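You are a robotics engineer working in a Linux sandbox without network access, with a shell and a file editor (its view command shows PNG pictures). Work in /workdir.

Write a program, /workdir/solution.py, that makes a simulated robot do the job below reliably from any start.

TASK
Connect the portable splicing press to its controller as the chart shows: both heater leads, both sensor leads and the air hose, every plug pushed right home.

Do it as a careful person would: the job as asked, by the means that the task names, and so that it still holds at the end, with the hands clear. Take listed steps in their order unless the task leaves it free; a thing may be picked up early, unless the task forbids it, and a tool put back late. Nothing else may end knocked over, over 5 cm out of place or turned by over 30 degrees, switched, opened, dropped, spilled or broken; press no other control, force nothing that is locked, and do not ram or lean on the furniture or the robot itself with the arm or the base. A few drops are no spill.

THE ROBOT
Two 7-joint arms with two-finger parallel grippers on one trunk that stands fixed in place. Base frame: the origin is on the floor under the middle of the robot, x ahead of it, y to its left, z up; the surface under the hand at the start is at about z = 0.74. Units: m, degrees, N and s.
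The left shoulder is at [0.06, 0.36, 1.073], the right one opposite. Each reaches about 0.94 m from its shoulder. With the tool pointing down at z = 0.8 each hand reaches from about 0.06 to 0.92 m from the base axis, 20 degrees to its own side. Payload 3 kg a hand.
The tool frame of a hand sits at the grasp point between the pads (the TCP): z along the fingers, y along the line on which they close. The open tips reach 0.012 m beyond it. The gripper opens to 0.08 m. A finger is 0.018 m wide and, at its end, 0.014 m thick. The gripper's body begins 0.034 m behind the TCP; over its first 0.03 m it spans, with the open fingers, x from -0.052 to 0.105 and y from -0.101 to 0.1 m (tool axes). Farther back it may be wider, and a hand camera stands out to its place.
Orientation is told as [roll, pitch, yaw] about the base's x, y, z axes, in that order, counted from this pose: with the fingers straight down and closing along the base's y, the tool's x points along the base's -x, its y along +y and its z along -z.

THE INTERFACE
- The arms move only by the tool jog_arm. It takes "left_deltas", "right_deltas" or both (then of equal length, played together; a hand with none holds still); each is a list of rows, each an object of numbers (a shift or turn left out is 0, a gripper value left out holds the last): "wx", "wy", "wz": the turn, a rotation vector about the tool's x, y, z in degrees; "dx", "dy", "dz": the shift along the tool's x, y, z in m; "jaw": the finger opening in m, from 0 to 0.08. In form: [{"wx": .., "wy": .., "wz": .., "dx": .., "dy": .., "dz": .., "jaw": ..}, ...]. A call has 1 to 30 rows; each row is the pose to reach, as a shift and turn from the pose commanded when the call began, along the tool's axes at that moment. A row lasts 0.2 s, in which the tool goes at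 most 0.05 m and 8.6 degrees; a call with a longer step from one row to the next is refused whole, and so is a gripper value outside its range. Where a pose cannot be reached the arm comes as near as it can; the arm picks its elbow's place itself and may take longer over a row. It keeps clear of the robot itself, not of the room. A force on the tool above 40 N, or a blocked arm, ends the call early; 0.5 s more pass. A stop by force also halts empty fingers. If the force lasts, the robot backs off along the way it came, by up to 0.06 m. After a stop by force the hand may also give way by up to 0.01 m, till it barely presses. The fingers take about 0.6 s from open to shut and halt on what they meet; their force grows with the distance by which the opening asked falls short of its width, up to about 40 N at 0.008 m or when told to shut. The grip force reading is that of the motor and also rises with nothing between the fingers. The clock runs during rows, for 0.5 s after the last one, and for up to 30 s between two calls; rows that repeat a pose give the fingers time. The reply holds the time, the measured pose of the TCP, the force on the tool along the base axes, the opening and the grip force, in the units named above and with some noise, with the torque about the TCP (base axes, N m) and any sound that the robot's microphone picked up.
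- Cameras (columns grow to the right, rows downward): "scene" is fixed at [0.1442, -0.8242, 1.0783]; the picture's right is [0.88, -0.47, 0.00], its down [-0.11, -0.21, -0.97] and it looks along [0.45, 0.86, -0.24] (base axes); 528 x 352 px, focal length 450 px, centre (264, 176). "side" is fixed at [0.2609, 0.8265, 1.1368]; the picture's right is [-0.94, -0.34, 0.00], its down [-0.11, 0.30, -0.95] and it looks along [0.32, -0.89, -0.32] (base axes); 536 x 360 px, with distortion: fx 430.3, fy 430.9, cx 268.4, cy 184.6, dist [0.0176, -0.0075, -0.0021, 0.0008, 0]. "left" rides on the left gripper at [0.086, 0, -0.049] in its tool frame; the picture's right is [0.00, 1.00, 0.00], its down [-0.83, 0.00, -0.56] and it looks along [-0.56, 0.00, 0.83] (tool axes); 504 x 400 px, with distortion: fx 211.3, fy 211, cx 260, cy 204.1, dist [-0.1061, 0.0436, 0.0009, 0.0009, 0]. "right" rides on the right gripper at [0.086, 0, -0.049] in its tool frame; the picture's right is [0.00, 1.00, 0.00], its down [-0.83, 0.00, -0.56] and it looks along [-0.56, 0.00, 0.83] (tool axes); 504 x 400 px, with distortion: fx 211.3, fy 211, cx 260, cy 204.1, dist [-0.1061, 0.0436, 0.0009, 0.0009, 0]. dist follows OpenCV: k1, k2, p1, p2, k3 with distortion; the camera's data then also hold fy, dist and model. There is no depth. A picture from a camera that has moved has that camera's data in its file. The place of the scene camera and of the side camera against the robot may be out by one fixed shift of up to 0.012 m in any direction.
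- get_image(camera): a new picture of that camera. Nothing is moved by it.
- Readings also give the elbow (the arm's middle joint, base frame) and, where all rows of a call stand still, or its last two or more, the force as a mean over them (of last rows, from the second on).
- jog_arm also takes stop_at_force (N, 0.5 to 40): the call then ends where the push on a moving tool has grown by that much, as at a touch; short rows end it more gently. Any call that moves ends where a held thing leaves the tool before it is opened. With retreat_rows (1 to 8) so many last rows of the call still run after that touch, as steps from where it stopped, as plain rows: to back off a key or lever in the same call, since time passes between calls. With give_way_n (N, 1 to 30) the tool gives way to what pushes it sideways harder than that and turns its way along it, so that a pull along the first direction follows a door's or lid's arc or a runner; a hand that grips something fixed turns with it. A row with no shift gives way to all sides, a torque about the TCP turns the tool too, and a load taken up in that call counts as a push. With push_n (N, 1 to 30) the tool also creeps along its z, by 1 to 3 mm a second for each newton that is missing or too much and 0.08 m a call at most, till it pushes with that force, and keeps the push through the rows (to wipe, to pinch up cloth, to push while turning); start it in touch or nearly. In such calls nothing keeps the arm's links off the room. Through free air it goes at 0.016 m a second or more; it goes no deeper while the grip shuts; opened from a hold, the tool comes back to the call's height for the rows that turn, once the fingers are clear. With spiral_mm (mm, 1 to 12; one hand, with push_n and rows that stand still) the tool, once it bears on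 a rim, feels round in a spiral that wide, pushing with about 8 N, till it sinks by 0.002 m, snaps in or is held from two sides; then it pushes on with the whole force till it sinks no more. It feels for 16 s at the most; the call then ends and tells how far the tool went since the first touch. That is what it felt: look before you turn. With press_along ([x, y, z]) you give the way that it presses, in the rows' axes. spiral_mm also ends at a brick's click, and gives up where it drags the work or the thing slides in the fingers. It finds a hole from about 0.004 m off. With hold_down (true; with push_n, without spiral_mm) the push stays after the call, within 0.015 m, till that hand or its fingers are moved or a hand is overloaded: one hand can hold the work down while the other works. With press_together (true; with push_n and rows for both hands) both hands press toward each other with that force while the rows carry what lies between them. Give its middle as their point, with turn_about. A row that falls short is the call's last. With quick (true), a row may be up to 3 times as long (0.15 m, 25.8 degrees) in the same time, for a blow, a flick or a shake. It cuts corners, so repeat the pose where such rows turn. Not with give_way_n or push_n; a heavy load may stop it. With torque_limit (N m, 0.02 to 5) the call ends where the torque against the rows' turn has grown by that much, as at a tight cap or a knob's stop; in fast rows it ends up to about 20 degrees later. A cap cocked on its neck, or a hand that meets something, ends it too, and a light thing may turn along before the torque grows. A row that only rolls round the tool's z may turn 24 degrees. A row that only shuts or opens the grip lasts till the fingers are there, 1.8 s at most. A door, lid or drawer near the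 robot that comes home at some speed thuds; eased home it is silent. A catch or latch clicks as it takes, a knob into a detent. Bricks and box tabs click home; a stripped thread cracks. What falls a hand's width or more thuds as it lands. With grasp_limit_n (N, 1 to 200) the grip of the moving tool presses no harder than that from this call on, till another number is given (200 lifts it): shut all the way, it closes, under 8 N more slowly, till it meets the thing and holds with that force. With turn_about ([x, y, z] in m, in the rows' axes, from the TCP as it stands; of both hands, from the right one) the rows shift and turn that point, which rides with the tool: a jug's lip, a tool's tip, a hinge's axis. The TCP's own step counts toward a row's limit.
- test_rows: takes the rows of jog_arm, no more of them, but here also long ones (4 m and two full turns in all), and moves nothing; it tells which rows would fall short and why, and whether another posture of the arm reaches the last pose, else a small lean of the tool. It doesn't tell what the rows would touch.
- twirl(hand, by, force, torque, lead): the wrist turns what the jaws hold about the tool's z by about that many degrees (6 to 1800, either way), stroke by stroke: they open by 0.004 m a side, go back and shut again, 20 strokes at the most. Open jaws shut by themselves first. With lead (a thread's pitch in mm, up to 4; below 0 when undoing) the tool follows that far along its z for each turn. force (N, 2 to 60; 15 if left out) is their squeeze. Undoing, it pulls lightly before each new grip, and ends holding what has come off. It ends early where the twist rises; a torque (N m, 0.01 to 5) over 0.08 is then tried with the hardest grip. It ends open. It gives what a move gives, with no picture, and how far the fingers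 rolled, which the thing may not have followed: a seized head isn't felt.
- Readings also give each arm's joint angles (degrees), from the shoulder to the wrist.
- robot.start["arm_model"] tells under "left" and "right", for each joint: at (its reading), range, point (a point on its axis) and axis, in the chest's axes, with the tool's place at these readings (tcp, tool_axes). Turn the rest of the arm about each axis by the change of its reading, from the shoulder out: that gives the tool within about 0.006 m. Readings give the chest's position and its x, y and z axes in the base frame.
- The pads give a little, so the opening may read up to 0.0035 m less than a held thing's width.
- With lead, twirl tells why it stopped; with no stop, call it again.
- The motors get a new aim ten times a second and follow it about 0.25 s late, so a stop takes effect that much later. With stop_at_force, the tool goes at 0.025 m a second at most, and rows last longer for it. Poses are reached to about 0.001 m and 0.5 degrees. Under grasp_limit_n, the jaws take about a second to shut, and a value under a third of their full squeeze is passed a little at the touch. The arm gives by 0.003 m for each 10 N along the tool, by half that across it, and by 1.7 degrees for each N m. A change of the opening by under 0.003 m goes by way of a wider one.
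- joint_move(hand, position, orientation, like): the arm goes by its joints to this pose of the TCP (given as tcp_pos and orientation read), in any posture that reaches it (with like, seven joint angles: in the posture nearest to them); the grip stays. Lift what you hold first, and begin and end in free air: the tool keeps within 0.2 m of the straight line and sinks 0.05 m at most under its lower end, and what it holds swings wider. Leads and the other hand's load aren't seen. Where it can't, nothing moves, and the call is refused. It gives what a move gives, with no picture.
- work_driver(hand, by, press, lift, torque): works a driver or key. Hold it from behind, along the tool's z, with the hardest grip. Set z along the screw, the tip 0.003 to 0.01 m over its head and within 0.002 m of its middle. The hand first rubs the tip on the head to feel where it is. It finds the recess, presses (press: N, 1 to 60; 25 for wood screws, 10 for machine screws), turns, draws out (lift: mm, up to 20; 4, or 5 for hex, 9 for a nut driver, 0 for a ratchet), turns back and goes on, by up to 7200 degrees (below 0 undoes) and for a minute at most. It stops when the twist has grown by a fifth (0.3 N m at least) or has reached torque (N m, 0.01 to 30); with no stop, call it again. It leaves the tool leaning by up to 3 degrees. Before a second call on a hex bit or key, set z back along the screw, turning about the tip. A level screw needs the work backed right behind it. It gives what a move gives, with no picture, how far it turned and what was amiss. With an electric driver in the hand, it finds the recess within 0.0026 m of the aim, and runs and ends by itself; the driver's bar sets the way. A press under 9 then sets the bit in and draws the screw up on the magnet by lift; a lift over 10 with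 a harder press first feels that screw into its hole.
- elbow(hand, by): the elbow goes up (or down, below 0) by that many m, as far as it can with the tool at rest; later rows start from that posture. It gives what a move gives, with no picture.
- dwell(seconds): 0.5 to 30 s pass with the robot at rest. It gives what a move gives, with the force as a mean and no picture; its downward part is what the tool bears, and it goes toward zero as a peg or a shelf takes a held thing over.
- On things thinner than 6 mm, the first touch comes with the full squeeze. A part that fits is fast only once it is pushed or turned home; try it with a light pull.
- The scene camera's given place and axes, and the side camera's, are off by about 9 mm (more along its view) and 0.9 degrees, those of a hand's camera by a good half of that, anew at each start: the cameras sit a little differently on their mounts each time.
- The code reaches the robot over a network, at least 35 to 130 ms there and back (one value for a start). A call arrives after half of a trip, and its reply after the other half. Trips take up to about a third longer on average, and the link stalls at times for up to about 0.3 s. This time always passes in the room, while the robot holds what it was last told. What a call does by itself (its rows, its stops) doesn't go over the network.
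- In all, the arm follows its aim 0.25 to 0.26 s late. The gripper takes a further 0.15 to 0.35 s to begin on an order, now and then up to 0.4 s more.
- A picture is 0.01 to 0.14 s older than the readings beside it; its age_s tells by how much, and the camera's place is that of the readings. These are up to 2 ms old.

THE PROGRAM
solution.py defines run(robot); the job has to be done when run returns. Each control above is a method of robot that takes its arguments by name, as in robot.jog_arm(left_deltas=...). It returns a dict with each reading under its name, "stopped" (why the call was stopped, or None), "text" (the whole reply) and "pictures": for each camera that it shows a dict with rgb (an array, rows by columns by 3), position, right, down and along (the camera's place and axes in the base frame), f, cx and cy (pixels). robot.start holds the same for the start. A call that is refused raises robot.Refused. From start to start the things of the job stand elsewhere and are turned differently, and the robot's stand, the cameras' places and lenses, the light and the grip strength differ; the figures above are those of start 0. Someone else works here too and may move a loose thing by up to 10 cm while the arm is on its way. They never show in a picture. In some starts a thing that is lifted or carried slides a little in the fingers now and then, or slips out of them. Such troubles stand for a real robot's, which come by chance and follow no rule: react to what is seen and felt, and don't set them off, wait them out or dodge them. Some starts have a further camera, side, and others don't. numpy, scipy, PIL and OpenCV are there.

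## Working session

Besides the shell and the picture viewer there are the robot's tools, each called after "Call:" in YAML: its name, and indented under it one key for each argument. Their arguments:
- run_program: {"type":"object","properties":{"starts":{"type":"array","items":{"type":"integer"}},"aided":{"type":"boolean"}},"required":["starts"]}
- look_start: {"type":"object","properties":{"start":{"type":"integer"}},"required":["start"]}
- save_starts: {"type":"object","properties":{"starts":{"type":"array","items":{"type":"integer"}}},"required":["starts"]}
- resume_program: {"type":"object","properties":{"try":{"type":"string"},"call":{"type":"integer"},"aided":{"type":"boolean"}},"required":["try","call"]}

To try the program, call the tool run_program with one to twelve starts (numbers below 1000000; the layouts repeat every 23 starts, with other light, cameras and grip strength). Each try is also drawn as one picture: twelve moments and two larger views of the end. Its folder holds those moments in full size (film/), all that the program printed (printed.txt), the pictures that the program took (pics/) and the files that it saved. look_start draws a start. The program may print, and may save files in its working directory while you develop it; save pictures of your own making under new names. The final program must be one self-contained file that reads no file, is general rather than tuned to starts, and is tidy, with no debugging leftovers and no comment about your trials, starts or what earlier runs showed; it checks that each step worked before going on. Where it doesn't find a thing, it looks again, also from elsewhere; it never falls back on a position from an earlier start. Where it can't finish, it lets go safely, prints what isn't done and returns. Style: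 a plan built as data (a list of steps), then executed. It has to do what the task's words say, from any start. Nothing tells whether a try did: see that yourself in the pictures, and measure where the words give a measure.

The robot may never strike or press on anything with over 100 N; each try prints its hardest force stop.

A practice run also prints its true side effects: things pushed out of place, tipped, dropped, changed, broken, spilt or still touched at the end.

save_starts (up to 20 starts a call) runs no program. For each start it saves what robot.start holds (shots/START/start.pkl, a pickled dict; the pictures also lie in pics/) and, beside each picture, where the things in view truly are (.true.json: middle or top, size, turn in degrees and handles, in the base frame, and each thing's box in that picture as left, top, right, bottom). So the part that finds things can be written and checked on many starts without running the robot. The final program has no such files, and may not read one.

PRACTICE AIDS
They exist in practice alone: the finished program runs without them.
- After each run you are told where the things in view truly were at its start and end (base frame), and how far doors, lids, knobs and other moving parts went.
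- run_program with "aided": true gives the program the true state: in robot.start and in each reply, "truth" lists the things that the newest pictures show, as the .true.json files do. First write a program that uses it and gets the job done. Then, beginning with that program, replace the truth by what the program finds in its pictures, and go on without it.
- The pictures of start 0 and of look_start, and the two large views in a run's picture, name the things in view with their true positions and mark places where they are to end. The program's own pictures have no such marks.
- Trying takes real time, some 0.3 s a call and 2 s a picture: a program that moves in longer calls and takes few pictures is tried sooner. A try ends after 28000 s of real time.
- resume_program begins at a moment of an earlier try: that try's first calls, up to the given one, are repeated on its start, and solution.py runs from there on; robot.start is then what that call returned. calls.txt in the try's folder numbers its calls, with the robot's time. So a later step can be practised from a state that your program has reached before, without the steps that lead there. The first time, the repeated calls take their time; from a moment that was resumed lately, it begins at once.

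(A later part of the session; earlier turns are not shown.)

Call:
run_program:
  starts: [115,116,117,118,119,120,121,122,123,124,125,126]
  aided: false

```text
start 115: the program ran to its end; ended at 1889 s after 959 calls; force stops 0; side effects: none; picture: runs/029_start115/film.png
truly, at the start (base frame, m): red heater lead middle [0.647, 0.095, 0.749]; red heater plug middle [0.655, 0.388, 0.75], turned 7.0 degrees; red heater plug middle [0.579, -0.192, 0.75], turned 163.0 degrees; black heater lead middle [0.499, 0.056, 0.745]; black heater plug middle [0.488, 0.353, 0.75], turned 2.0 degrees; black heater plug middle [0.508, -0.24, 0.75], turned -173.0 degrees; blue air hose middle [0.618, -0.013, 0.744]; blue air plug middle [0.602, 0.276, 0.748], turned -8.0 degrees; blue air plug middle [0.633, -0.302, 0.748], turned -6.0 degrees; green sensor lead middle [0.501, -0.137, 0.743]; green sensor plug middle [0.445, 0.151, 0.747], turned 11.0 degrees; green sensor plug middle [0.557, -0.425, 0.747], turned -169.0 degrees; yellow sensor lead middle [0.588, -0.138, 0.743]; yellow sensor plug middle [0.536, 0.151, 0.747], turned 10.0 degrees; yellow sensor plug middle [0.638, -0.427, 0.747], turned -170.0 degrees; portable splicing press middle [0.74, 0.147, 0.824], turned -100.0 degrees
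truly, at the end (base frame, m): red heater lead middle [0.624, 0.093, 0.815]; red heater plug middle [0.684, 0.263, 0.84], turned -98.0 degrees; red heater plug middle [0.714, -0.091, 0.818], turned 146.0 degrees; black heater lead middle [0.625, 0.033, 0.808]; black heater plug middle [0.675, 0.214, 0.785], turned -99.0 degrees; black heater plug middle [0.715, -0.143, 0.818], turned 140.0 degrees; blue air hose middle [0.625, 0.003, 0.832]; blue air plug middle [0.668, 0.159, 0.879], turned -18.0 degrees; blue air plug middle [0.716, -0.195, 0.815], turned 107.0 degrees; green sensor lead middle [0.638, -0.058, 0.828]; green sensor plug middle [0.659, 0.105, 0.84], turned 38.0 degrees; green sensor plug middle [0.718, -0.247, 0.815], turned 167.0 degrees; yellow sensor lead middle [0.623, -0.11, 0.787]; yellow sensor plug middle [0.65, 0.056, 0.785], turned 79.0 degrees; yellow sensor plug middle [0.719, -0.299, 0.815], turned -101.0 degrees
the fingers missed the red plug; trying again
the fingers missed the red plug; trying again
the fingers missed the black plug; trying again
the fingers missed the black plug; trying again
the blue plug is not where it was; trying again
there is no room to grip the blue plug; trying again
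the blue plug is not where it was; trying again
the blue plug is not where it was; trying again
there is no room to grip the blue plug; trying again
there is no room to grip the blue plug; trying again
there is no room to grip the blue plug; trying again
there is no room to grip the blue plug; trying again
there is no room to grip the blue plug; trying again
the blue plug is not where it was; trying again
there is no room to grip the blue plug; trying again
the blue plug is not where it was; trying again
the blue plug is not where it was; trying again
there is no room to grip the blue plug; trying again
there is no room to grip the blue plug; trying again
connect: the blue plug would not go into the controller

start 116: the program ran to its end; ended at 998 s after 460 calls; force stops 0; side effects: none; picture: runs/029_start116/film.png
truly, at the start (base frame, m): red heater lead middle [0.527, 0.011, 0.744]; red heater plug middle [0.518, 0.307, 0.75], turned 2.0 degrees; red heater plug middle [0.536, -0.285, 0.75], turned -178.0 degrees; black heater lead middle [0.445, -0.042, 0.745]; black heater plug middle [0.454, 0.254, 0.75], turned 180.0 degrees; black heater plug middle [0.467, -0.337, 0.75], turned 9.0 degrees; blue air hose middle [0.562, -0.082, 0.744]; blue air plug middle [0.556, 0.212, 0.748], turned -179.0 degrees; blue air plug middle [0.569, -0.375, 0.748], turned -179.0 degrees; green sensor lead middle [0.378, -0.114, 0.743]; green sensor plug middle [0.373, 0.179, 0.747], turned 1.0 degrees; green sensor plug middle [0.383, -0.408, 0.747], turned -179.0 degrees; yellow sensor lead middle [0.458, -0.207, 0.743]; yellow sensor plug middle [0.49, 0.082, 0.747], turned -4.0 degrees; yellow sensor plug middle [0.429, -0.498, 0.747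], turned 176.0 degrees; portable splicing press middle [0.707, 0.109, 0.824], turned -100.0 degrees
truly, at the end (base frame, m): red heater lead middle [0.596, 0.061, 0.823]; red heater plug middle [0.651, 0.225, 0.84], turned -94.0 degrees; red heater plug middle [0.718, -0.104, 0.818], turned -171.0 degrees; black heater lead middle [0.611, 0.009, 0.839]; black heater plug middle [0.643, 0.176, 0.785], turned -38.0 degrees; black heater plug middle [0.713, -0.157, 0.818], turned -165.0 degrees; blue air hose middle [0.617, -0.025, 0.835]; blue air plug middle [0.636, 0.122, 0.88], turned -12.0 degrees; blue air plug middle [0.709, -0.209, 0.815], turned 81.0 degrees; green sensor lead middle [0.614, -0.08, 0.801]; green sensor plug middle [0.626, 0.068, 0.84], turned 76.0 degrees; green sensor plug middle [0.704, -0.261, 0.815], turned 159.0 degrees; yellow sensor lead middle [0.645, -0.132, 0.814]; yellow sensor plug middle [0.617, 0.019, 0.785], turned -101.0 degrees; yellow sensor plug middle [0.7, -0.312, 0.815], turned -20.0 degrees

start 117: the program ran to its end; ended at 1644 s after 1046 calls; force stops 0; side effects: none; picture: runs/029_start117/film.png
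truly, at the start (base frame, m): red heater lead middle [0.553, 0.171, 0.745]; red heater plug middle [0.568, 0.467, 0.75], turned 175.0 degrees; red heater plug middle [0.545, -0.125, 0.75], turned -3.0 degrees; black heater lead middle [0.442, 0.111, 0.745]; black heater plug middle [0.447, 0.408, 0.75], turned -1.0 degrees; black heater plug middle [0.419, -0.184, 0.75], turned 174.0 degrees; blue air hose middle [0.579, 0.097, 0.745]; blue air plug middle [0.577, 0.391, 0.748], turned -180.0 degrees; blue air plug middle [0.579, -0.197, 0.748], turned -8.0 degrees; green sensor lead middle [0.422, -0.018, 0.743]; green sensor plug middle [0.383, 0.273, 0.747], turned 8.0 degrees; green sensor plug middle [0.461, -0.308, 0.747], turned -177.0 degrees; yellow sensor lead middle [0.581, -0.061, 0.745]; yellow sensor plug middle [0.638, 0.142, 0.763], turned 65.0 degrees; yellow sensor plug middle [0.616, -0.348, 0.747], turned 6.0 degrees; portable splicing press middle [0.71, 0.277, 0.824], turned -89.0 degrees
truly, at the end (base frame, m): red heater lead middle [0.582, 0.21, 0.806]; red heater plug middle [0.632, 0.38, 0.84], turned -84.0 degrees; red heater plug middle [0.675, 0.043, 0.818], turned 138.0 degrees; black heater lead middle [0.609, 0.165, 0.823]; black heater plug middle [0.633, 0.33, 0.785], turned 91.0 degrees; black heater plug middle [0.675, -0.008, 0.818], turned -148.0 degrees; blue air hose middle [0.609, 0.124, 0.832]; blue air plug middle [0.637, 0.275, 0.88], turned -84.0 degrees; blue air plug middle [0.675, -0.06, 0.815], turned 80.0 degrees; green sensor lead middle [0.583, 0.055, 0.797]; green sensor plug middle [0.638, 0.22, 0.84], turned -85.0 degrees; green sensor plug middle [0.675, -0.113, 0.815], turned 162.0 degrees; yellow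 sensor lead middle [0.607, 0.002, 0.803]; yellow sensor plug middle [0.639, 0.17, 0.785], turned 92.0 degrees; yellow sensor plug middle [0.675, -0.165, 0.815], turned -179.0 degrees
the hand met something on its way; trying again
the hand met something on its way; trying again
the hand met something on its way; trying again
the hand met something on its way; trying again

start 118: the program ran to its end; ended at 6658 s after 3594 calls; force stops 1, the hardest at 335 N; side effects: none; picture: runs/029_start118/film.png
truly, at the start (base frame, m): red heater lead middle [0.609, 0.083, 0.744]; red heater plug middle [0.653, 0.376, 0.75], turned -9.0 degrees; red heater plug middle [0.564, -0.21, 0.75], turned 171.0 degrees; black heater lead middle [0.539, 0.078, 0.744]; black heater plug middle [0.578, 0.371, 0.75], turned -8.0 degrees; black heater plug middle [0.502, -0.217, 0.75], turned 173.0 degrees; blue air hose middle [0.755, -0.105, 0.744]; blue air plug middle [0.69, 0.181, 0.748], turned -167.0 degrees; blue air plug middle [0.82, -0.391, 0.748], turned -167.0 degrees; green sensor lead middle [0.466, 0.024, 0.743]; green sensor plug middle [0.495, 0.316, 0.747], turned -6.0 degrees; green sensor plug middle [0.436, -0.268, 0.747], turned 174.0 degrees; yellow sensor lead middle [0.505, -0.113, 0.745]; yellow sensor plug middle [0.659, 0.112, 0.747], turned 124.0 degrees; yellow sensor plug middle [0.437, -0.393, 0.747], turned -12.0 degrees; portable splicing press middle [0.788, 0.172, 0.824], turned -92.0 degrees
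truly, at the end (base frame, m): red heater lead middle [0.633, 0.126, 0.803]; red heater plug middle [0.716, 0.28, 0.839], turned 80.0 degrees; red heater plug middle [0.711, -0.043, 0.822], turned 172.0 degrees; black heater lead middle [0.641, 0.081, 0.809]; black heater plug middle [0.713, 0.229, 0.785], turned -94.0 degrees; black heater plug middle [0.717, -0.095, 0.821], turned -177.0 degrees; blue air hose middle [0.671, -0.1, 0.748]; blue air plug middle [0.542, 0.15, 0.75], turned 4.0 degrees; blue air plug middle [0.711, -0.386, 0.748], turned 179.0 degrees; green sensor lead middle [0.649, -0.006, 0.804]; green sensor plug middle [0.712, 0.12, 0.84], turned 42.0 degrees; green sensor plug middle [0.728, -0.198, 0.818], turned -161.0 degrees; yellow sensor lead middle [0.645, -0.08, 0.787]; yellow sensor plug middle [0.544, 0.178, 0.747], turned -150.0 degrees; yellow sensor plug middle [0.734, -0.25, 0.818], turned -156.0 degrees
 something on its way; trying again
the hand met something on its way; trying again
the hand met something on its way; trying again
the hand met something on its way; trying again
the hand met something on its way; trying again
the hand met something on its way; trying again
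the hand met something on its way; trying again
the hand met something on its way; trying again
the hand met something on its way; trying again
the hand met something on its way; trying again
the fingers missed the blue plug; trying again
the hand met something on its way; trying again
connect: the blue plug would not go into the controller
the fingers missed the yellow plug; trying again
the fingers missed the yellow plug; trying again
connect: the yellow plug would not go into the press
the hand met something on its way; trying again
the hand met something on its way; trying again
the hand met something on its way; trying again
the hand met something on its way; trying again
the fingers missed the blue plug; trying again
the fingers missed the blue plug; trying again
the fingers missed the blue plug; trying again
the hand met something on its way; trying again
the fingers missed the blue plug; trying again
the hand met something on its way; trying again
the fingers missed the blue plug; trying again
the hand met something on its way; trying again
the fingers missed the blue plug; trying again
the fingers missed the blue plug; trying again
the hand met something on its way; trying again
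connect: the blue plug would not go into the press
the hand met something on its way; trying again
the hand met something on its way; trying again
the hand met something on its way; trying again
the hand met something on its way; trying again
the hand met something on its way; trying again
the hand met something on its way; trying again
the hand met something on its way; trying again
the hand met something on its way; trying again
the hand met something on its way; trying again
the hand met something on its way; trying again
the hand met something on its way; trying again
the hand met something on its way; trying again
the hand met something on its way; trying again
the hand met something on its way; trying again
the hand met something on its way; trying again
connect: the blue plug would not go into the controller
Not done: the yellow plug is not in the press's lower sensor socket.
Not done: the blue plug is not in the press's air socket.
Not done: the blue plug is not in the controller's air socket.

start 119: the program ran to its end; ended at 1061 s after 500 calls; force stops 0; side effects: none; picture: runs/029_start119/film.png
truly, at the start (base frame, m): red heater lead middle [0.708, 0.141, 0.746]; red heater plug middle [0.698, 0.435, 0.75], turned -1.0 degrees; red heater plug middle [0.672, -0.147, 0.75], turned 163.0 degrees; black heater lead middle [0.585, 0.086, 0.745]; black heater plug middle [0.605, 0.381, 0.75], turned -5.0 degrees; black heater plug middle [0.595, -0.21, 0.75], turned -171.0 degrees; blue air hose middle [0.721, -0.002, 0.747]; blue air plug middle [0.712, 0.29, 0.748], turned -170.0 degrees; blue air plug middle [0.684, -0.291, 0.748], turned -13.0 degrees; green sensor lead middle [0.597, 0.195, 0.743]; green sensor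 plug middle [0.575, 0.483, 0.747], turned -176.0 degrees; green sensor plug middle [0.62, -0.093, 0.747], turned -8.0 degrees; yellow sensor lead middle [0.673, 0.023, 0.743]; yellow sensor plug middle [0.621, 0.308, 0.747], turned 5.0 degrees; yellow sensor plug middle [0.731, -0.261, 0.747], turned 178.0 degrees; portable splicing press middle [0.833, 0.244, 0.824], turned -97.0 degrees
truly, at the end (base frame, m): red heater lead middle [0.717, 0.183, 0.819]; red heater plug middle [0.772, 0.357, 0.84], turned -97.0 degrees; red heater plug middle [0.811, 0.01, 0.818], turned 64.0 degrees; black heater lead middle [0.739, 0.14, 0.85]; black heater plug middle [0.765, 0.308, 0.785], turned -92.0 degrees; black heater plug middle [0.815, -0.042, 0.818], turned -156.0 degrees; blue air hose middle [0.752, 0.086, 0.859]; blue air plug middle [0.761, 0.253, 0.879], turned -88.0 degrees; blue air plug middle [0.819, -0.094, 0.815], turned 160.0 degrees; green sensor lead middle [0.716, 0.037, 0.805]; green sensor plug middle [0.754, 0.198, 0.84], turned 87.0 degrees; green sensor plug middle [0.823, -0.145, 0.815], turned 164.0 degrees; yellow sensor lead middle [0.741, -0.02, 0.807]; yellow sensor plug middle [0.748, 0.149, 0.785], turned -94.0 degrees; yellow sensor plug middle [0.826, -0.197, 0.815], turned -71.0 degrees
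the fingers did not get down round the red plug; trying again
the fingers missed the red plug; trying again
the hand met something on its way; trying again
the hand met something on its way; trying again

start 120: the program ran to its end; ended at 898 s after 413 calls; force stops 0; side effects: none; picture: runs/029_start120/film.png
truly, at the start (base frame, m): red heater lead middle [0.584, 0.138, 0.744]; red heater plug middle [0.584, 0.435, 0.75], turned 0.0 degrees; red heater plug middle [0.583, -0.158, 0.75], turned 180.0 degrees; black heater lead middle [0.504, 0.142, 0.744]; black heater plug middle [0.504, 0.439, 0.75], turned 0.0 degrees; black heater plug middle [0.503, -0.155, 0.75], turned 180.0 degrees; blue air hose middle [0.628, -0.025, 0.744]; blue air plug middle [0.611, 0.268, 0.748], turned -177.0 degrees; blue air plug middle [0.644, -0.318, 0.748], turned -177.0 degrees; green sensor lead middle [0.465, -0.016, 0.743]; green sensor plug middle [0.443, 0.276, 0.747], turned 4.0 degrees; green sensor plug middle [0.487, -0.309, 0.747], turned -176.0 degrees; yellow sensor lead middle [0.529, 0.06, 0.743]; yellow sensor plug middle [0.518, 0.353, 0.747], turned 2.0 degrees; yellow sensor plug middle [0.539, -0.234, 0.747], turned -178.0 degrees; press controller middle [0.764, -0.077, 0.806], turned -104.0 degrees
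truly, at the end (base frame, m): red heater lead middle [0.643, 0.178, 0.812]; red heater plug middle [0.67, 0.354, 0.839], turned -74.0 degrees; red heater plug middle [0.768, 0.03, 0.818], turned 159.0 degrees; black heater lead middle [0.668, 0.137, 0.83]; black heater plug middle [0.677, 0.305, 0.785], turned -80.0 degrees; black heater plug middle [0.755, -0.021, 0.818], turned 155.0 degrees; blue air hose middle [0.669, 0.102, 0.832]; blue air plug middle [0.687, 0.251, 0.88], turned -77.0 degrees; blue air plug middle [0.742, -0.071, 0.815], turned 90.0 degrees; green sensor lead middle [0.662, 0.045, 0.806]; green sensor plug middle [0.695, 0.197, 0.84], turned -26.0 degrees; green sensor plug middle [0.73, -0.122, 0.815], turned 133.0 degrees; yellow sensor lead middle [0.641, 0.005, 0.791]; yellow sensor plug middle [0.701, 0.148, 0.785], turned -82.0 degrees; yellow sensor plug middle [0.718, -0.172, 0.815], turned 154.0 degrees
the fingers did not get down round the blue plug; trying again

start 121: the program ran to its end; ended at 830 s after 381 calls; force stops 0; side effects: none; picture: runs/029_start121/film.png
truly, at the start (base frame, m): red heater lead middle [0.627, 0.051, 0.745]; red heater plug middle [0.628, 0.347, 0.75], turned -180.0 degrees; red heater plug middle [0.63, -0.246, 0.75], turned 1.0 degrees; black heater lead middle [0.533, 0.055, 0.746]; black heater plug middle [0.512, 0.35, 0.75], turned -177.0 degrees; black heater plug middle [0.604, -0.23, 0.75], turned 20.0 degrees; blue air hose middle [0.68, -0.065, 0.744]; blue air plug middle [0.656, 0.228, 0.748], turned -175.0 degrees; blue air plug middle [0.704, -0.357, 0.748], turned -176.0 degrees; green sensor lead middle [0.489, -0.015, 0.743]; green sensor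 plug middle [0.489, 0.279, 0.747], turned 0.0 degrees; green sensor plug middle [0.488, -0.308, 0.747], turned 180.0 degrees; yellow sensor lead middle [0.556, -0.044, 0.743]; yellow sensor plug middle [0.584, 0.248, 0.747], turned -5.0 degrees; yellow sensor plug middle [0.527, -0.336, 0.747], turned 0.0 degrees; portable splicing press middle [0.804, 0.141, 0.824], turned -89.0 degrees
truly, at the end (base frame, m): red heater lead middle [0.683, 0.07, 0.808]; red heater plug middle [0.727, 0.244, 0.84], turned -86.0 degrees; red heater plug middle [0.782, -0.093, 0.818], turned 154.0 degrees; black heater lead middle [0.707, 0.027, 0.825]; black heater plug middle [0.728, 0.195, 0.785], turned 86.0 degrees; black heater plug middle [0.785, -0.145, 0.818], turned -171.0 degrees; blue air hose middle [0.712, -0.015, 0.835]; blue air plug middle [0.732, 0.14, 0.879], turned -83.0 degrees; blue air plug middle [0.789, -0.197, 0.815], turned 85.0 degrees; green sensor lead middle [0.704, -0.078, 0.805]; green sensor plug middle [0.733, 0.085, 0.84], turned 43.0 degrees; green sensor plug middle [0.792, -0.249, 0.815], turned 170.0 degrees; yellow sensor lead middle [0.694, -0.122, 0.793]; yellow sensor plug middle [0.734, 0.035, 0.785], turned -91.0 degrees; yellow sensor plug middle [0.795, -0.301, 0.815], turned -179.0 degrees

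start 122: the program ran to its end; ended at 911 s after 415 calls; force stops 0; side effects: none; picture: runs/029_start122/film.png
truly, at the start (base frame, m): red heater lead middle [0.7, -0.077, 0.745]; red heater plug middle [0.682, 0.216, 0.75], turned -6.0 degrees; red heater plug middle [0.73, -0.369, 0.75], turned -179.0 degrees; black heater lead middle [0.604, -0.063, 0.744]; black heater plug middle [0.606, 0.234, 0.75], turned -1.0 degrees; black heater plug middle [0.6, -0.359, 0.75], turned 179.0 degrees; blue air hose middle [0.714, 0.003, 0.744]; blue air plug middle [0.728, 0.297, 0.748], turned 179.0 degrees; blue air plug middle [0.692, -0.289, 0.748], turned 179.0 degrees; green sensor lead middle [0.569, -0.14, 0.743]; green sensor plug middle [0.568, 0.153, 0.747], turned 0.0 degrees; green sensor plug middle [0.57, -0.434, 0.747], turned -180.0 degrees; yellow sensor lead middle [0.642, -0.03, 0.743]; yellow sensor plug middle [0.642, 0.263, 0.747], turned 0.0 degrees; yellow sensor plug middle [0.642, -0.324, 0.747], turned 180.0 degrees
truly, at the end (base frame, m): red heater lead middle [0.738, 0.077, 0.817]; red heater plug middle [0.754, 0.256, 0.84], turned -74.0 degrees; red heater plug middle [0.829, -0.071, 0.818], turned 134.0 degrees; black heater lead middle [0.755, 0.032, 0.829]; black heater plug middle [0.765, 0.207, 0.784], turned -59.0 degrees; black heater plug middle [0.828, -0.123, 0.818], turned 173.0 degrees; blue air hose middle [0.744, 0.006, 0.819]; blue air plug middle [0.781, 0.155, 0.88], turned 101.0 degrees; blue air plug middle [0.828, -0.175, 0.815], turned -172.0 degrees; green sensor lead middle [0.749, -0.059, 0.806]; green sensor plug middle [0.795, 0.102, 0.84], turned -72.0 degrees; green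 sensor plug middle [0.828, -0.227, 0.815], turned 164.0 degrees; yellow sensor lead middle [0.749, -0.093, 0.8]; yellow sensor plug middle [0.807, 0.053, 0.785], turned -76.0 degrees; yellow sensor plug middle [0.828, -0.279, 0.815], turned 179.0 degrees
the fingers did not get down round the red plug; trying again
the fingers missed the blue plug; trying again

start 123: the program ran to its end; ended at 998 s after 473 calls; force stops 0; side effects: none; picture: runs/029_start123/film.png
truly, at the start (base frame, m): red heater lead middle [0.625, 0.111, 0.744]; red heater plug middle [0.654, 0.406, 0.75], turned -6.0 degrees; red heater plug middle [0.596, -0.184, 0.75], turned 174.0 degrees; black heater lead middle [0.542, 0.001, 0.745]; black heater plug middle [0.5, 0.294, 0.75], turned -173.0 degrees; black heater plug middle [0.59, -0.291, 0.75], turned 9.0 degrees; blue air hose middle [0.631, -0.083, 0.744]; blue air plug middle [0.664, 0.208, 0.748], turned 173.0 degrees; blue air plug middle [0.597, -0.375, 0.748], turned 173.0 degrees; green sensor lead middle [0.441, 0.022, 0.743]; green sensor plug middle [0.426, 0.315, 0.747], turned 3.0 degrees; green sensor plug middle [0.456, -0.271, 0.747], turned -177.0 degrees; yellow sensor lead middle [0.546, -0.091, 0.743]; yellow sensor plug middle [0.53, 0.2, 0.747], turned -168.0 degrees; yellow sensor plug middle [0.558, -0.383, 0.747], turned -178.0 degrees; portable splicing press middle [0.764, 0.137, 0.824], turned -91.0 degrees
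truly, at the end (base frame, m): red heater lead middle [0.636, 0.07, 0.813]; red heater plug middle [0.69, 0.243, 0.84], turned -88.0 degrees; red heater plug middle [0.741, -0.096, 0.818], turned 143.0 degrees; black heater lead middle [0.658, 0.022, 0.833]; black heater plug middle [0.689, 0.193, 0.785], turned -89.0 degrees; black heater plug middle [0.737, -0.148, 0.818], turned -171.0 degrees; blue air hose middle [0.658, -0.015, 0.833]; blue air plug middle [0.691, 0.138, 0.879], turned -83.0 degrees; blue air plug middle [0.733, -0.2, 0.815], turned 101.0 degrees; green sensor lead middle [0.656, -0.072, 0.806]; green sensor plug middle [0.691, 0.084, 0.84], turned -88.0 degrees; green sensor plug middle [0.729, -0.252, 0.815], turned 131.0 degrees; yellow sensor lead middle [0.642, -0.115, 0.791]; yellow sensor plug middle [0.69, 0.034, 0.785], turned 89.0 degrees; yellow sensor plug middle [0.724, -0.304, 0.815], turned 165.0 degrees

start 124: the program ran to its end; ended at 1551 s after 1742 calls; force stops 0; side effects: none; picture: runs/029_start124/film.png
truly, at the start (base frame, m): red heater lead middle [0.671, 0.007, 0.744]; red heater plug middle [0.651, 0.303, 0.75], turned 4.0 degrees; red heater plug middle [0.691, -0.289, 0.75], turned -176.0 degrees; black heater lead middle [0.588, 0.019, 0.744]; black heater plug middle [0.56, 0.314, 0.75], turned 6.0 degrees; black heater plug middle [0.615, -0.276, 0.75], turned -175.0 degrees; blue air hose middle [0.742, -0.001, 0.744]; blue air plug middle [0.725, 0.292, 0.748], turned -177.0 degrees; blue air plug middle [0.759, -0.294, 0.748], turned -177.0 degrees; green sensor lead middle [0.558, -0.148, 0.743]; green sensor plug middle [0.541, 0.144, 0.747], turned 9.0 degrees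; green sensor plug middle [0.556, -0.442, 0.747], turned 179.0 degrees; yellow sensor lead middle [0.649, -0.077, 0.743]; yellow sensor plug middle [0.62, 0.215, 0.747], turned 6.0 degrees; yellow sensor plug middle [0.676, -0.369, 0.747], turned -175.0 degrees; press controller middle [0.873, -0.231, 0.806], turned -98.0 degrees
truly, at the end (base frame, m): red heater lead middle [0.729, 0.03, 0.814]; red heater plug middle [0.745, 0.208, 0.84], turned -83.0 degrees; red heater plug middle [0.865, -0.125, 0.818], turned -175.0 degrees; black heater lead middle [0.755, -0.018, 0.832]; black heater plug middle [0.745, 0.158, 0.785], turned -88.0 degrees; black heater plug middle [0.858, -0.176, 0.818], turned 160.0 degrees; blue air hose middle [0.753, -0.049, 0.826]; blue air plug middle [0.746, 0.103, 0.88], turned -87.0 degrees; blue air plug middle [0.851, -0.228, 0.815], turned 67.0 degrees; green sensor lead middle [0.768, -0.091, 0.808]; green sensor plug middle [0.745, 0.048, 0.84], turned -89.0 degrees; green sensor plug middle [0.844, -0.279, 0.815], turned 133.0 degrees; yellow sensor lead middle [0.752, -0.145, 0.793]; yellow sensor plug middle [0.744, -0.002, 0.785], turned -88.0 degrees; yellow sensor plug middle [0.836, -0.33, 0.815], turned 155.0 degrees
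there is no room to grip the blue plug; trying again
there is no room to grip the blue plug; trying again
there is no room to grip the blue plug; trying again
there is no room to grip the blue plug; trying again
there is no room to grip the blue plug; trying again
there is no room to grip the blue plug; trying again
there is no room to grip the blue plug; trying again
there is no room to grip the blue plug; trying again
there is no room to grip the blue plug; trying again
there is no room to grip the blue plug; trying again
there is no room to grip the blue plug; trying again
there is no room to grip the blue plug; trying again
there is no room to grip the blue plug; trying again
there is no room to grip the blue plug; trying again
there is no room to grip the blue plug; trying again
there is no room to grip the blue plug; trying again
there is no room to grip the blue plug; trying again
there is no room to grip the blue plug; trying again
there is no room to grip the blue plug; trying again
connect: the blue plug would not go into the controller
there is no room to grip the blue plug; trying again
there is no room to grip the blue plug; trying again
there is no room to grip the blue plug; trying again
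there is no room to grip the blue plug; trying again
there is no room to grip the blue plug; trying again
there is no room to grip the blue plug; trying again
there is no room to grip the blue plug; trying again
there is no room to grip the blue plug; trying again
there is no room to grip the blue plug; trying again
there is no room to grip the blue plug; trying again
there is no room to grip the blue plug; trying again
there is no room to grip the blue plug; trying again
the fingers did not get down round the blue plug; trying again
there is no room to grip the blue plug; trying again
there is no room to grip the blue plug; trying again
connect: the blue plug would not go into the controller
there is no room to grip the blue plug; trying again
there is no room to grip the blue plug; trying again
the fingers did not get down round the blue plug; trying again
there is no room to grip the blue plug; trying again
there is no room to grip the blue plug; trying again

start 125: the program ran to its end; ended at 812 s after 380 calls; force stops 0; side effects: none; picture: runs/029_start125/film.png
truly, at the start (base frame, m): red heater lead middle [0.639, 0.081, 0.744]; red heater plug middle [0.642, 0.378, 0.75], turned -1.0 degrees; red heater plug middle [0.636, -0.215, 0.75], turned 179.0 degrees; black heater lead middle [0.557, 0.077, 0.744]; black heater plug middle [0.557, 0.373, 0.75], turned 0.0 degrees; black heater plug middle [0.556, -0.22, 0.75], turned 180.0 degrees; blue air hose middle [0.696, 0.072, 0.744]; blue air plug middle [0.712, 0.365, 0.748], turned 177.0 degrees; blue air plug middle [0.68, -0.221, 0.748], turned 177.0 degrees; green sensor lead middle [0.501, 0.073, 0.743]; green sensor plug middle [0.514, 0.366, 0.747], turned -2.0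 degrees; green sensor plug middle [0.488, -0.22, 0.747], turned 177.0 degrees; yellow sensor lead middle [0.595, 0.088, 0.743]; yellow sensor plug middle [0.601, 0.381, 0.747], turned -1.0 degrees; yellow sensor plug middle [0.59, -0.206, 0.747], turned 179.0 degrees; press controller middle [0.797, -0.07, 0.806], turned -96.0 degrees
truly, at the end (base frame, m): red heater lead middle [0.693, 0.194, 0.812]; red heater plug middle [0.757, 0.355, 0.84], turned -83.0 degrees; red heater plug middle [0.785, 0.037, 0.818], turned 130.0 degrees; black heater lead middle [0.717, 0.143, 0.834]; black heater plug middle [0.761, 0.306, 0.785], turned -82.0 degrees; black heater plug middle [0.78, -0.016, 0.818], turned 162.0 degrees; blue air hose middle [0.714, 0.113, 0.83]; blue air plug middle [0.768, 0.251, 0.88], turned 90.0 degrees; blue air plug middle [0.775, -0.067, 0.815], turned 130.0 degrees; green sensor lead middle [0.706, 0.054, 0.805]; green sensor plug middle [0.772, 0.196, 0.84], turned 44.0 degrees; green sensor plug middle [0.77, -0.119, 0.815], turned 160.0 degrees; yellow sensor lead middle [0.696, 0.022, 0.792]; yellow sensor plug middle [0.776, 0.147, 0.785], turned -85.0 degrees; yellow sensor plug middle [0.764, -0.171, 0.815], turned 157.0 degrees

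start 126: the program ran to its end; ended at 759 s after 347 calls; force stops 0; side effects: none; picture: runs/029_start126/film.png
truly, at the start (base frame, m): red heater lead middle [0.626, 0.043, 0.744]; red heater plug middle [0.636, 0.34, 0.75], turned -2.0 degrees; red heater plug middle [0.617, -0.254, 0.75], turned -180.0 degrees; black heater lead middle [0.614, -0.096, 0.747]; black heater plug middle [0.548, 0.193, 0.75], turned -170.0 degrees; black heater plug middle [0.694, -0.382, 0.75], turned 16.0 degrees; blue air hose middle [0.681, -0.114, 0.745]; blue air plug middle [0.656, 0.174, 0.748], turned -162.0 degrees; blue air plug middle [0.626, -0.398, 0.748], turned -176.0 degrees; green sensor lead middle [0.515, 0.083, 0.743]; green sensor plug middle [0.541, 0.376, 0.747], turned -5.0 degrees; green sensor plug middle [0.49, -0.209, 0.747], turned 175.0 degrees; yellow sensor lead middle [0.58, -0.063, 0.743]; yellow sensor plug middle [0.604, 0.23, 0.747], turned -5.0 degrees; yellow sensor plug middle [0.557, -0.355, 0.747], turned 175.0 degrees; portable splicing press middle [0.808, 0.153, 0.824], turned -87.0 degrees
truly, at the end (base frame, m): red heater lead middle [0.669, 0.069, 0.82]; red heater plug middle [0.726, 0.253, 0.84], turned -83.0 degrees; red heater plug middle [0.784, -0.097, 0.818], turned 166.0 degrees; black heater lead middle [0.689, 0.03, 0.813]; black heater plug middle [0.729, 0.203, 0.785], turned 91.0 degrees; black heater plug middle [0.794, -0.148, 0.818], turned -151.0 degrees; blue air hose middle [0.713, -0.007, 0.843]; blue air plug middle [0.735, 0.149, 0.88], turned 94.0 degrees; blue air plug middle [0.804, -0.199, 0.815], turned -175.0 degrees; green sensor lead middle [0.709, -0.074,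 0.807]; green sensor plug middle [0.739, 0.094, 0.84], turned 56.0 degrees; green sensor plug middle [0.814, -0.25, 0.815], turned 159.0 degrees; yellow sensor lead middle [0.712, -0.102, 0.81]; yellow sensor plug middle [0.742, 0.044, 0.785], turned -93.0 degrees; yellow sensor plug middle [0.824, -0.301, 0.815], turned -171.0 degrees
```

```bash
cd /workdir && rm -rf src_v29 && cp -r src src_v29; ls runs/029_start118; head -5 runs/029_start118/calls.txt; uniq -c runs/029_start118/printed.txt | head -40; ls runs/029_start118/pics | grep -c png; ls runs/029_start118/pics | grep png | sort -n | head -60 | tr '\n' ' '; cat runs/029_start118/pics/024_left.json | head -c 900
```

```text
calls.txt
film
film.png
pics
printed.txt
solution.py
1 2.4 s jog_arm
2 2.5 s get_image
3 4.6 s jog_arm
4 4.7 s get_image
5 7.1 s jog_arm
      6 the hand met something on its way; trying again
      9 the yellow plug is not where it was; trying again
      1 there is no room to grip the yellow plug; trying again
      5 the yellow plug is not where it was; trying again
      1 connect: the yellow plug would not go into the press
      1 the hand met something on its way; trying again
      1 the fingers missed the blue plug; trying again
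     13 the hand met something on its way; trying again
      1 connect: the blue plug would not go into the press
     15 the hand met something on its way; trying again
      1 connect: the blue plug would not go into the controller
      4 the fingers missed the yellow plug; trying again
      1 there is no room to grip the yellow plug; trying again
      2 the fingers missed the yellow plug; trying again
      1 the hand met something on its way; trying again
      1 connect: the yellow plug would not go into the press
      7 the hand met something on its way; trying again
      1 the fingers missed the blue plug; trying again
      7 the hand met something on its way; trying again
      1 connect: the blue plug would not go into the press
     13 the hand met something on its way; trying again
      1 the fingers missed the blue plug; trying again
      1 the hand met something on its way; trying again
      1 connect: the blue plug would not go into the controller
      2 the fingers missed the yellow plug; trying again
      1 connect: the yellow plug would not go into the press
      4 the hand met something on its way; trying again
      3 the fingers missed the blue plug; trying again
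      1 the hand met something on its way; trying again
      1 the fingers missed the blue plug; trying again
      1 the hand met something on its way; trying again
      1 the fingers missed the blue plug; trying again
      1 the hand met something on its way; trying again
      2 the fingers missed the blue plug; trying again
      1 the hand met something on its way; trying again
      1 connect: the blue plug would not go into the press
     15 the hand met something on its way; trying again
      1 connect: the blue plug would not go into the controller
      1 Not done: the yellow plug is not in the press's lower sensor socket.
      1 Not done: the blue plug is not in the press's air socket.
684
000_left.png 000_right.png 000_scene.png 000_side.png 002_right.png 004_right.png 007_right.png 009_right.png 011_right.png 014_left.png 016_left.png 019_left.png 021_left.png 023_left.png 026_left.png 029_left.png 034_left.png 037_left.png 040_left.png 051_left.png 056_left.png 060_left.png 063_left.png 095_left.png 099_right.png 105_right.png 108_right.png 116_right.png 132_right.png 138_right.png 141_right.png 146_right.png 161_right.png 167_right.png 170_right.png 173_right.png 188_right.png 194_right.png 197_right.png 200_right.png 214_right.png 220_right.png 223_right.png 226_right.png 241_right.png 247_right.png 250_right.png 253_right.png 266_right.png 268_right.png 270_right.png 272_right.png 274_right.png 277_right.png 282_left.png 284_left.png 286_left.png 288_left.png 290_left.png 292_left.png cat: runs/029_start118/pics/024_left.json: No such file or directory
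```

View /workdir/runs/029_start118/film.png

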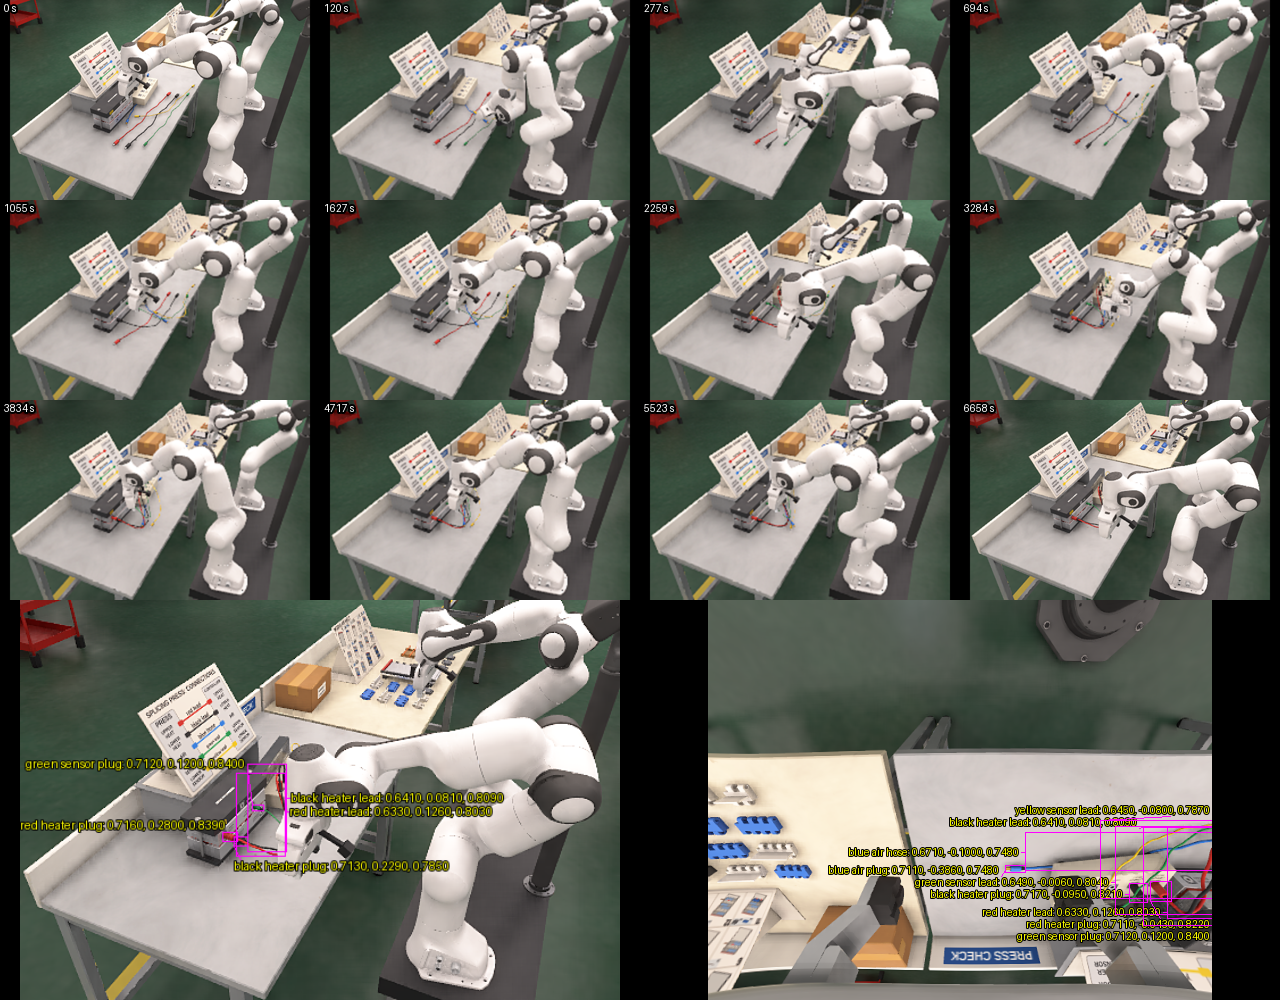

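```bash
cd /workdir && wc -l src/*.py solution.py && cat src/p3_arm.py
```

```text
    97 src/base.py
    16 src/e1.py
    20 src/e10.py
    23 src/e2.py
    32 src/e3.py
    36 src/e4.py
    45 src/e5.py
    29 src/e6.py
     5 src/e7.py
     9 src/e8.py
    12 src/e9.py
   250 src/p0_head.py
   196 src/p1_cam.py
   244 src/p2_plug.py
   179 src/p3_arm.py
   329 src/p4_plan.py
   604 src/p5_job.py
    43 src/x_collect.py
    90 src/z_dev.py
  1802 solution.py
  4061 total


# ---------------------------------------------------------------- the hand's shape

LEVEL = np.diag([-1.0, 1.0, -1.0])
CAMERA = Pose(np.array([0.086, 0, -0.049]), axes([-0.5624, 0, 0.8269], [0, 1, 0]))
OPEN = 0.08
EASY_POSTURE = (0, 10, 0, 120, 0, 55, 0)


def outline(low, high, step=0.012):
    """Points along the edges of a box."""
    lines = [np.linspace(a, b, int(np.ceil((b - a) / step)) + 1) for a, b in zip(low, high)]
    points = np.stack(np.meshgrid(*lines), axis=-1).reshape(-1, 3)
    return points[(np.isclose(points, low) | np.isclose(points, high)).sum(axis=1) >= 2]


HAND_BODY = np.array([((-0.020, -0.101, -0.060), (0.020, 0.101, -0.034)),
                      ((-0.026, -0.103, -0.088), (0.026, 0.103, -0.060)),
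                      ((-0.032, -0.104, -0.100), (0.032, 0.104, -0.088)),
                      ((-0.052, -0.020, -0.080), (-0.020, 0.020, -0.044)),
                      ((0.075, -0.014, -0.070), (0.100, 0.014, -0.044)),
                      ((-0.058, -0.078, -0.230), (0.058, 0.078, -0.105))])
FINGER = np.array([((-0.009, 0, -0.022), (0.009, 0.014, 0.012)), ((-0.011, 0.008, -0.034), (0.011, 0.026, -0.022))])


@lru_cache(maxsize=None)
def hand_shape(jaw_mm):
    """The hand as boxes in the tool frame, and points along their edges."""
    finger = FINGER + [0, jaw_mm / 2000, 0]
    boxes = np.vstack([HAND_BODY, finger, np.sort(finger * [1, -1, 1], axis=1)])
    return boxes, np.vstack([outline(low, high) for low, high in boxes])


def own_shadow(pose, jaw):
    """Boxes round the parts of the hand that its own camera sees."""
    boxes = [Box(pose, (-0.02, -0.2, -0.06), (0.03, 0.2, -0.029))]
    for side in (1, -1):
        for inner, outer, back, front in ((-0.004, 0.017, -0.014, 0.015), (0.003, 0.032, -0.04, -0.002)):
            low, high = sorted(side * (jaw / 2 + np.array([inner, outer])))
            boxes.append(Box(pose, (-0.012, low, back), (0.012, high, front)))
    return boxes


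def tool_frame(facing, lean):
    """Tool axes from above, with the camera looking along facing and the fingers leaning that way."""
    return turn(UP * facing) @ turn([0, -lean, 0]) @ LEVEL


def camera_at(eye, facing=0.0, lean=0.0):
    frame = tool_frame(facing, lean)
    return Pose(eye - frame @ CAMERA.position, frame)


def viewpoint(target, azimuth, elevation, reach, roll=0.0):
    """Tool pose that puts the target in the middle of the hand camera's picture."""
    along = heading(azimuth) * np.cos(np.radians(elevation)) - UP * np.sin(np.radians(elevation))
    frame = axes(along, np.cross(UP, heading(azimuth))) @ turn([0, 0, roll]) @ CAMERA.frame.T
    return Pose(target - reach * along - frame @ CAMERA.position, frame)


# ---------------------------------------------------------------- the robot

class Trouble(Exception):
    """Something did not turn out as planned."""


class OutOfReach(Trouble):
    """The arm fell short of its goal."""


class Refusal(Trouble):
    """The robot would not take a call."""


class Met(Trouble):
    """The hand met something on its way."""


class Link:
    """The robot's controls, its latest readings and everything it has heard."""

    def __init__(self, robot):
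        self.robot, self.readings, self.sounds = robot, robot.start, []

    def call(self, control, **arguments):
        try:
            reply = getattr(self.robot, control)(**arguments)
        except self.robot.Refused as refusal:
            raise Refusal(f"{control} was refused: {refusal}")
        if "left_tcp_pos" in reply:
            self.readings = reply
        for line in re.findall(r"heard: (.*)", reply["text"]):
            self.sounds += re.findall(r"[a-z]+", line)
        return reply


class Arm:
    def __init__(self, link, hand):
        self.link, self.hand, self.mount = link, hand, np.zeros(6)
        self.outward = 1 if hand == "left" else -1

    def reading(self, name):
        return np.array(self.link.readings[f"{self.hand}_{name}"], float)

    @property
    def pose(self):
        return Pose(self.reading("tcp_pos"),
                    Rotation.from_euler("xyz", self.reading("orientation"), degrees=True).as_matrix() @ LEVEL)

    @property
    def width(self):
        return float(self.reading("gripper_width"))

    @property
    def wrist_spare(self):
        """How many degrees farther the wrist can bend back."""
        return self.reading("joint angles")[5] - self.link.robot.start["arm_model"][self.hand]["range"][5][0]

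    def rows(self, poses, jaw=None):
        here, grip = self.pose, {} if jaw is None else {"jaw": float(jaw)}
        moves = [np.r_[here.local(pose.position), turn_of(here.frame.T @ pose.frame)] for pose in poses]
        return [dict(zip(("dx", "dy", "dz", "wx", "wy", "wz"), move.tolist()), **grip) for move in moves]

    def jog(self, rows, **options):
        """Play the rows; the answer tells why they were stopped, if they were."""
        return self.link.call("jog_arm", **{f"{self.hand}_deltas": rows}, **options)["stopped"]

    def reaches(self, *waypoints):
        reply = self.link.call("test_rows", **{f"{self.hand}_deltas": self.rows(waypoints)})
        return "every row is in reach" in reply["text"]

    def play(self, poses, jaw, step, rest, **options):
        """Go through closely spaced poses, as many to a row as step allows."""
        last, picked = self.pose, []
        for pose, following in zip(poses, poses[1:] + [None]):
            if following is None or len(last.steps_to(following, step, 8)) > 1:
                picked += last.steps_to(pose, 0.048, 8.3)
                last = pose
        picked += picked[-1:] * rest
        for first in range(0, len(picked), 30):
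            stopped = self.jog(self.rows(picked[first:first + 30], jaw), **options)
            if stopped:
                return stopped
        return None

    def follow(self, *waypoints, jaw=None, step=0.04, rest=0, **options):
        poses = [self.pose]
        for waypoint in waypoints:
            poses += poses[-1].steps_to(waypoint, step, 8)
        return self.play(poses[1:], jaw, step, rest, **options)

    def settle(self, pose, within=0.0005):
        for _ in range(3):
            if distance(self.pose.position, pose.position) > within:
                self.follow(pose, rest=1)

    def unwind(self, pose):
        """Come to this pose, high in free air, and if there is a way, to a posture far from the joints' ends."""
        astray = distance(self.pose.position, pose.position) > 0.01
        if not astray and abs(self.reading("joint angles") - EASY_POSTURE)[[0, 2, 4]].max() < 40:
            return
        orientation = Rotation.from_matrix(pose.frame @ LEVEL).as_euler("xyz", degrees=True)
        for posture in [{"like": list(EASY_POSTURE)}, {}][:1 + astray]:
            with suppress(Refusal):
                if self.link.call("joint_move", hand=self.hand, position=pose.position.tolist(),
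                                  orientation=orientation.tolist(), **posture)["stopped"]:
                    raise Met("the arm met something as it changed its posture")
                return
        if astray:
            raise OutOfReach("the arm found no way to its goal")

    def set_jaw(self, jaw):
        if self.jog([{"jaw": float(jaw)}] * 2):
            self.jog([{"jaw": float(jaw)}] * 2)

    def look(self):
        picture = self.link.call("get_image", camera=self.hand)["pictures"][self.hand]
        return View(picture, self.hand, self.mount, own_shadow(self.pose, self.width))
```

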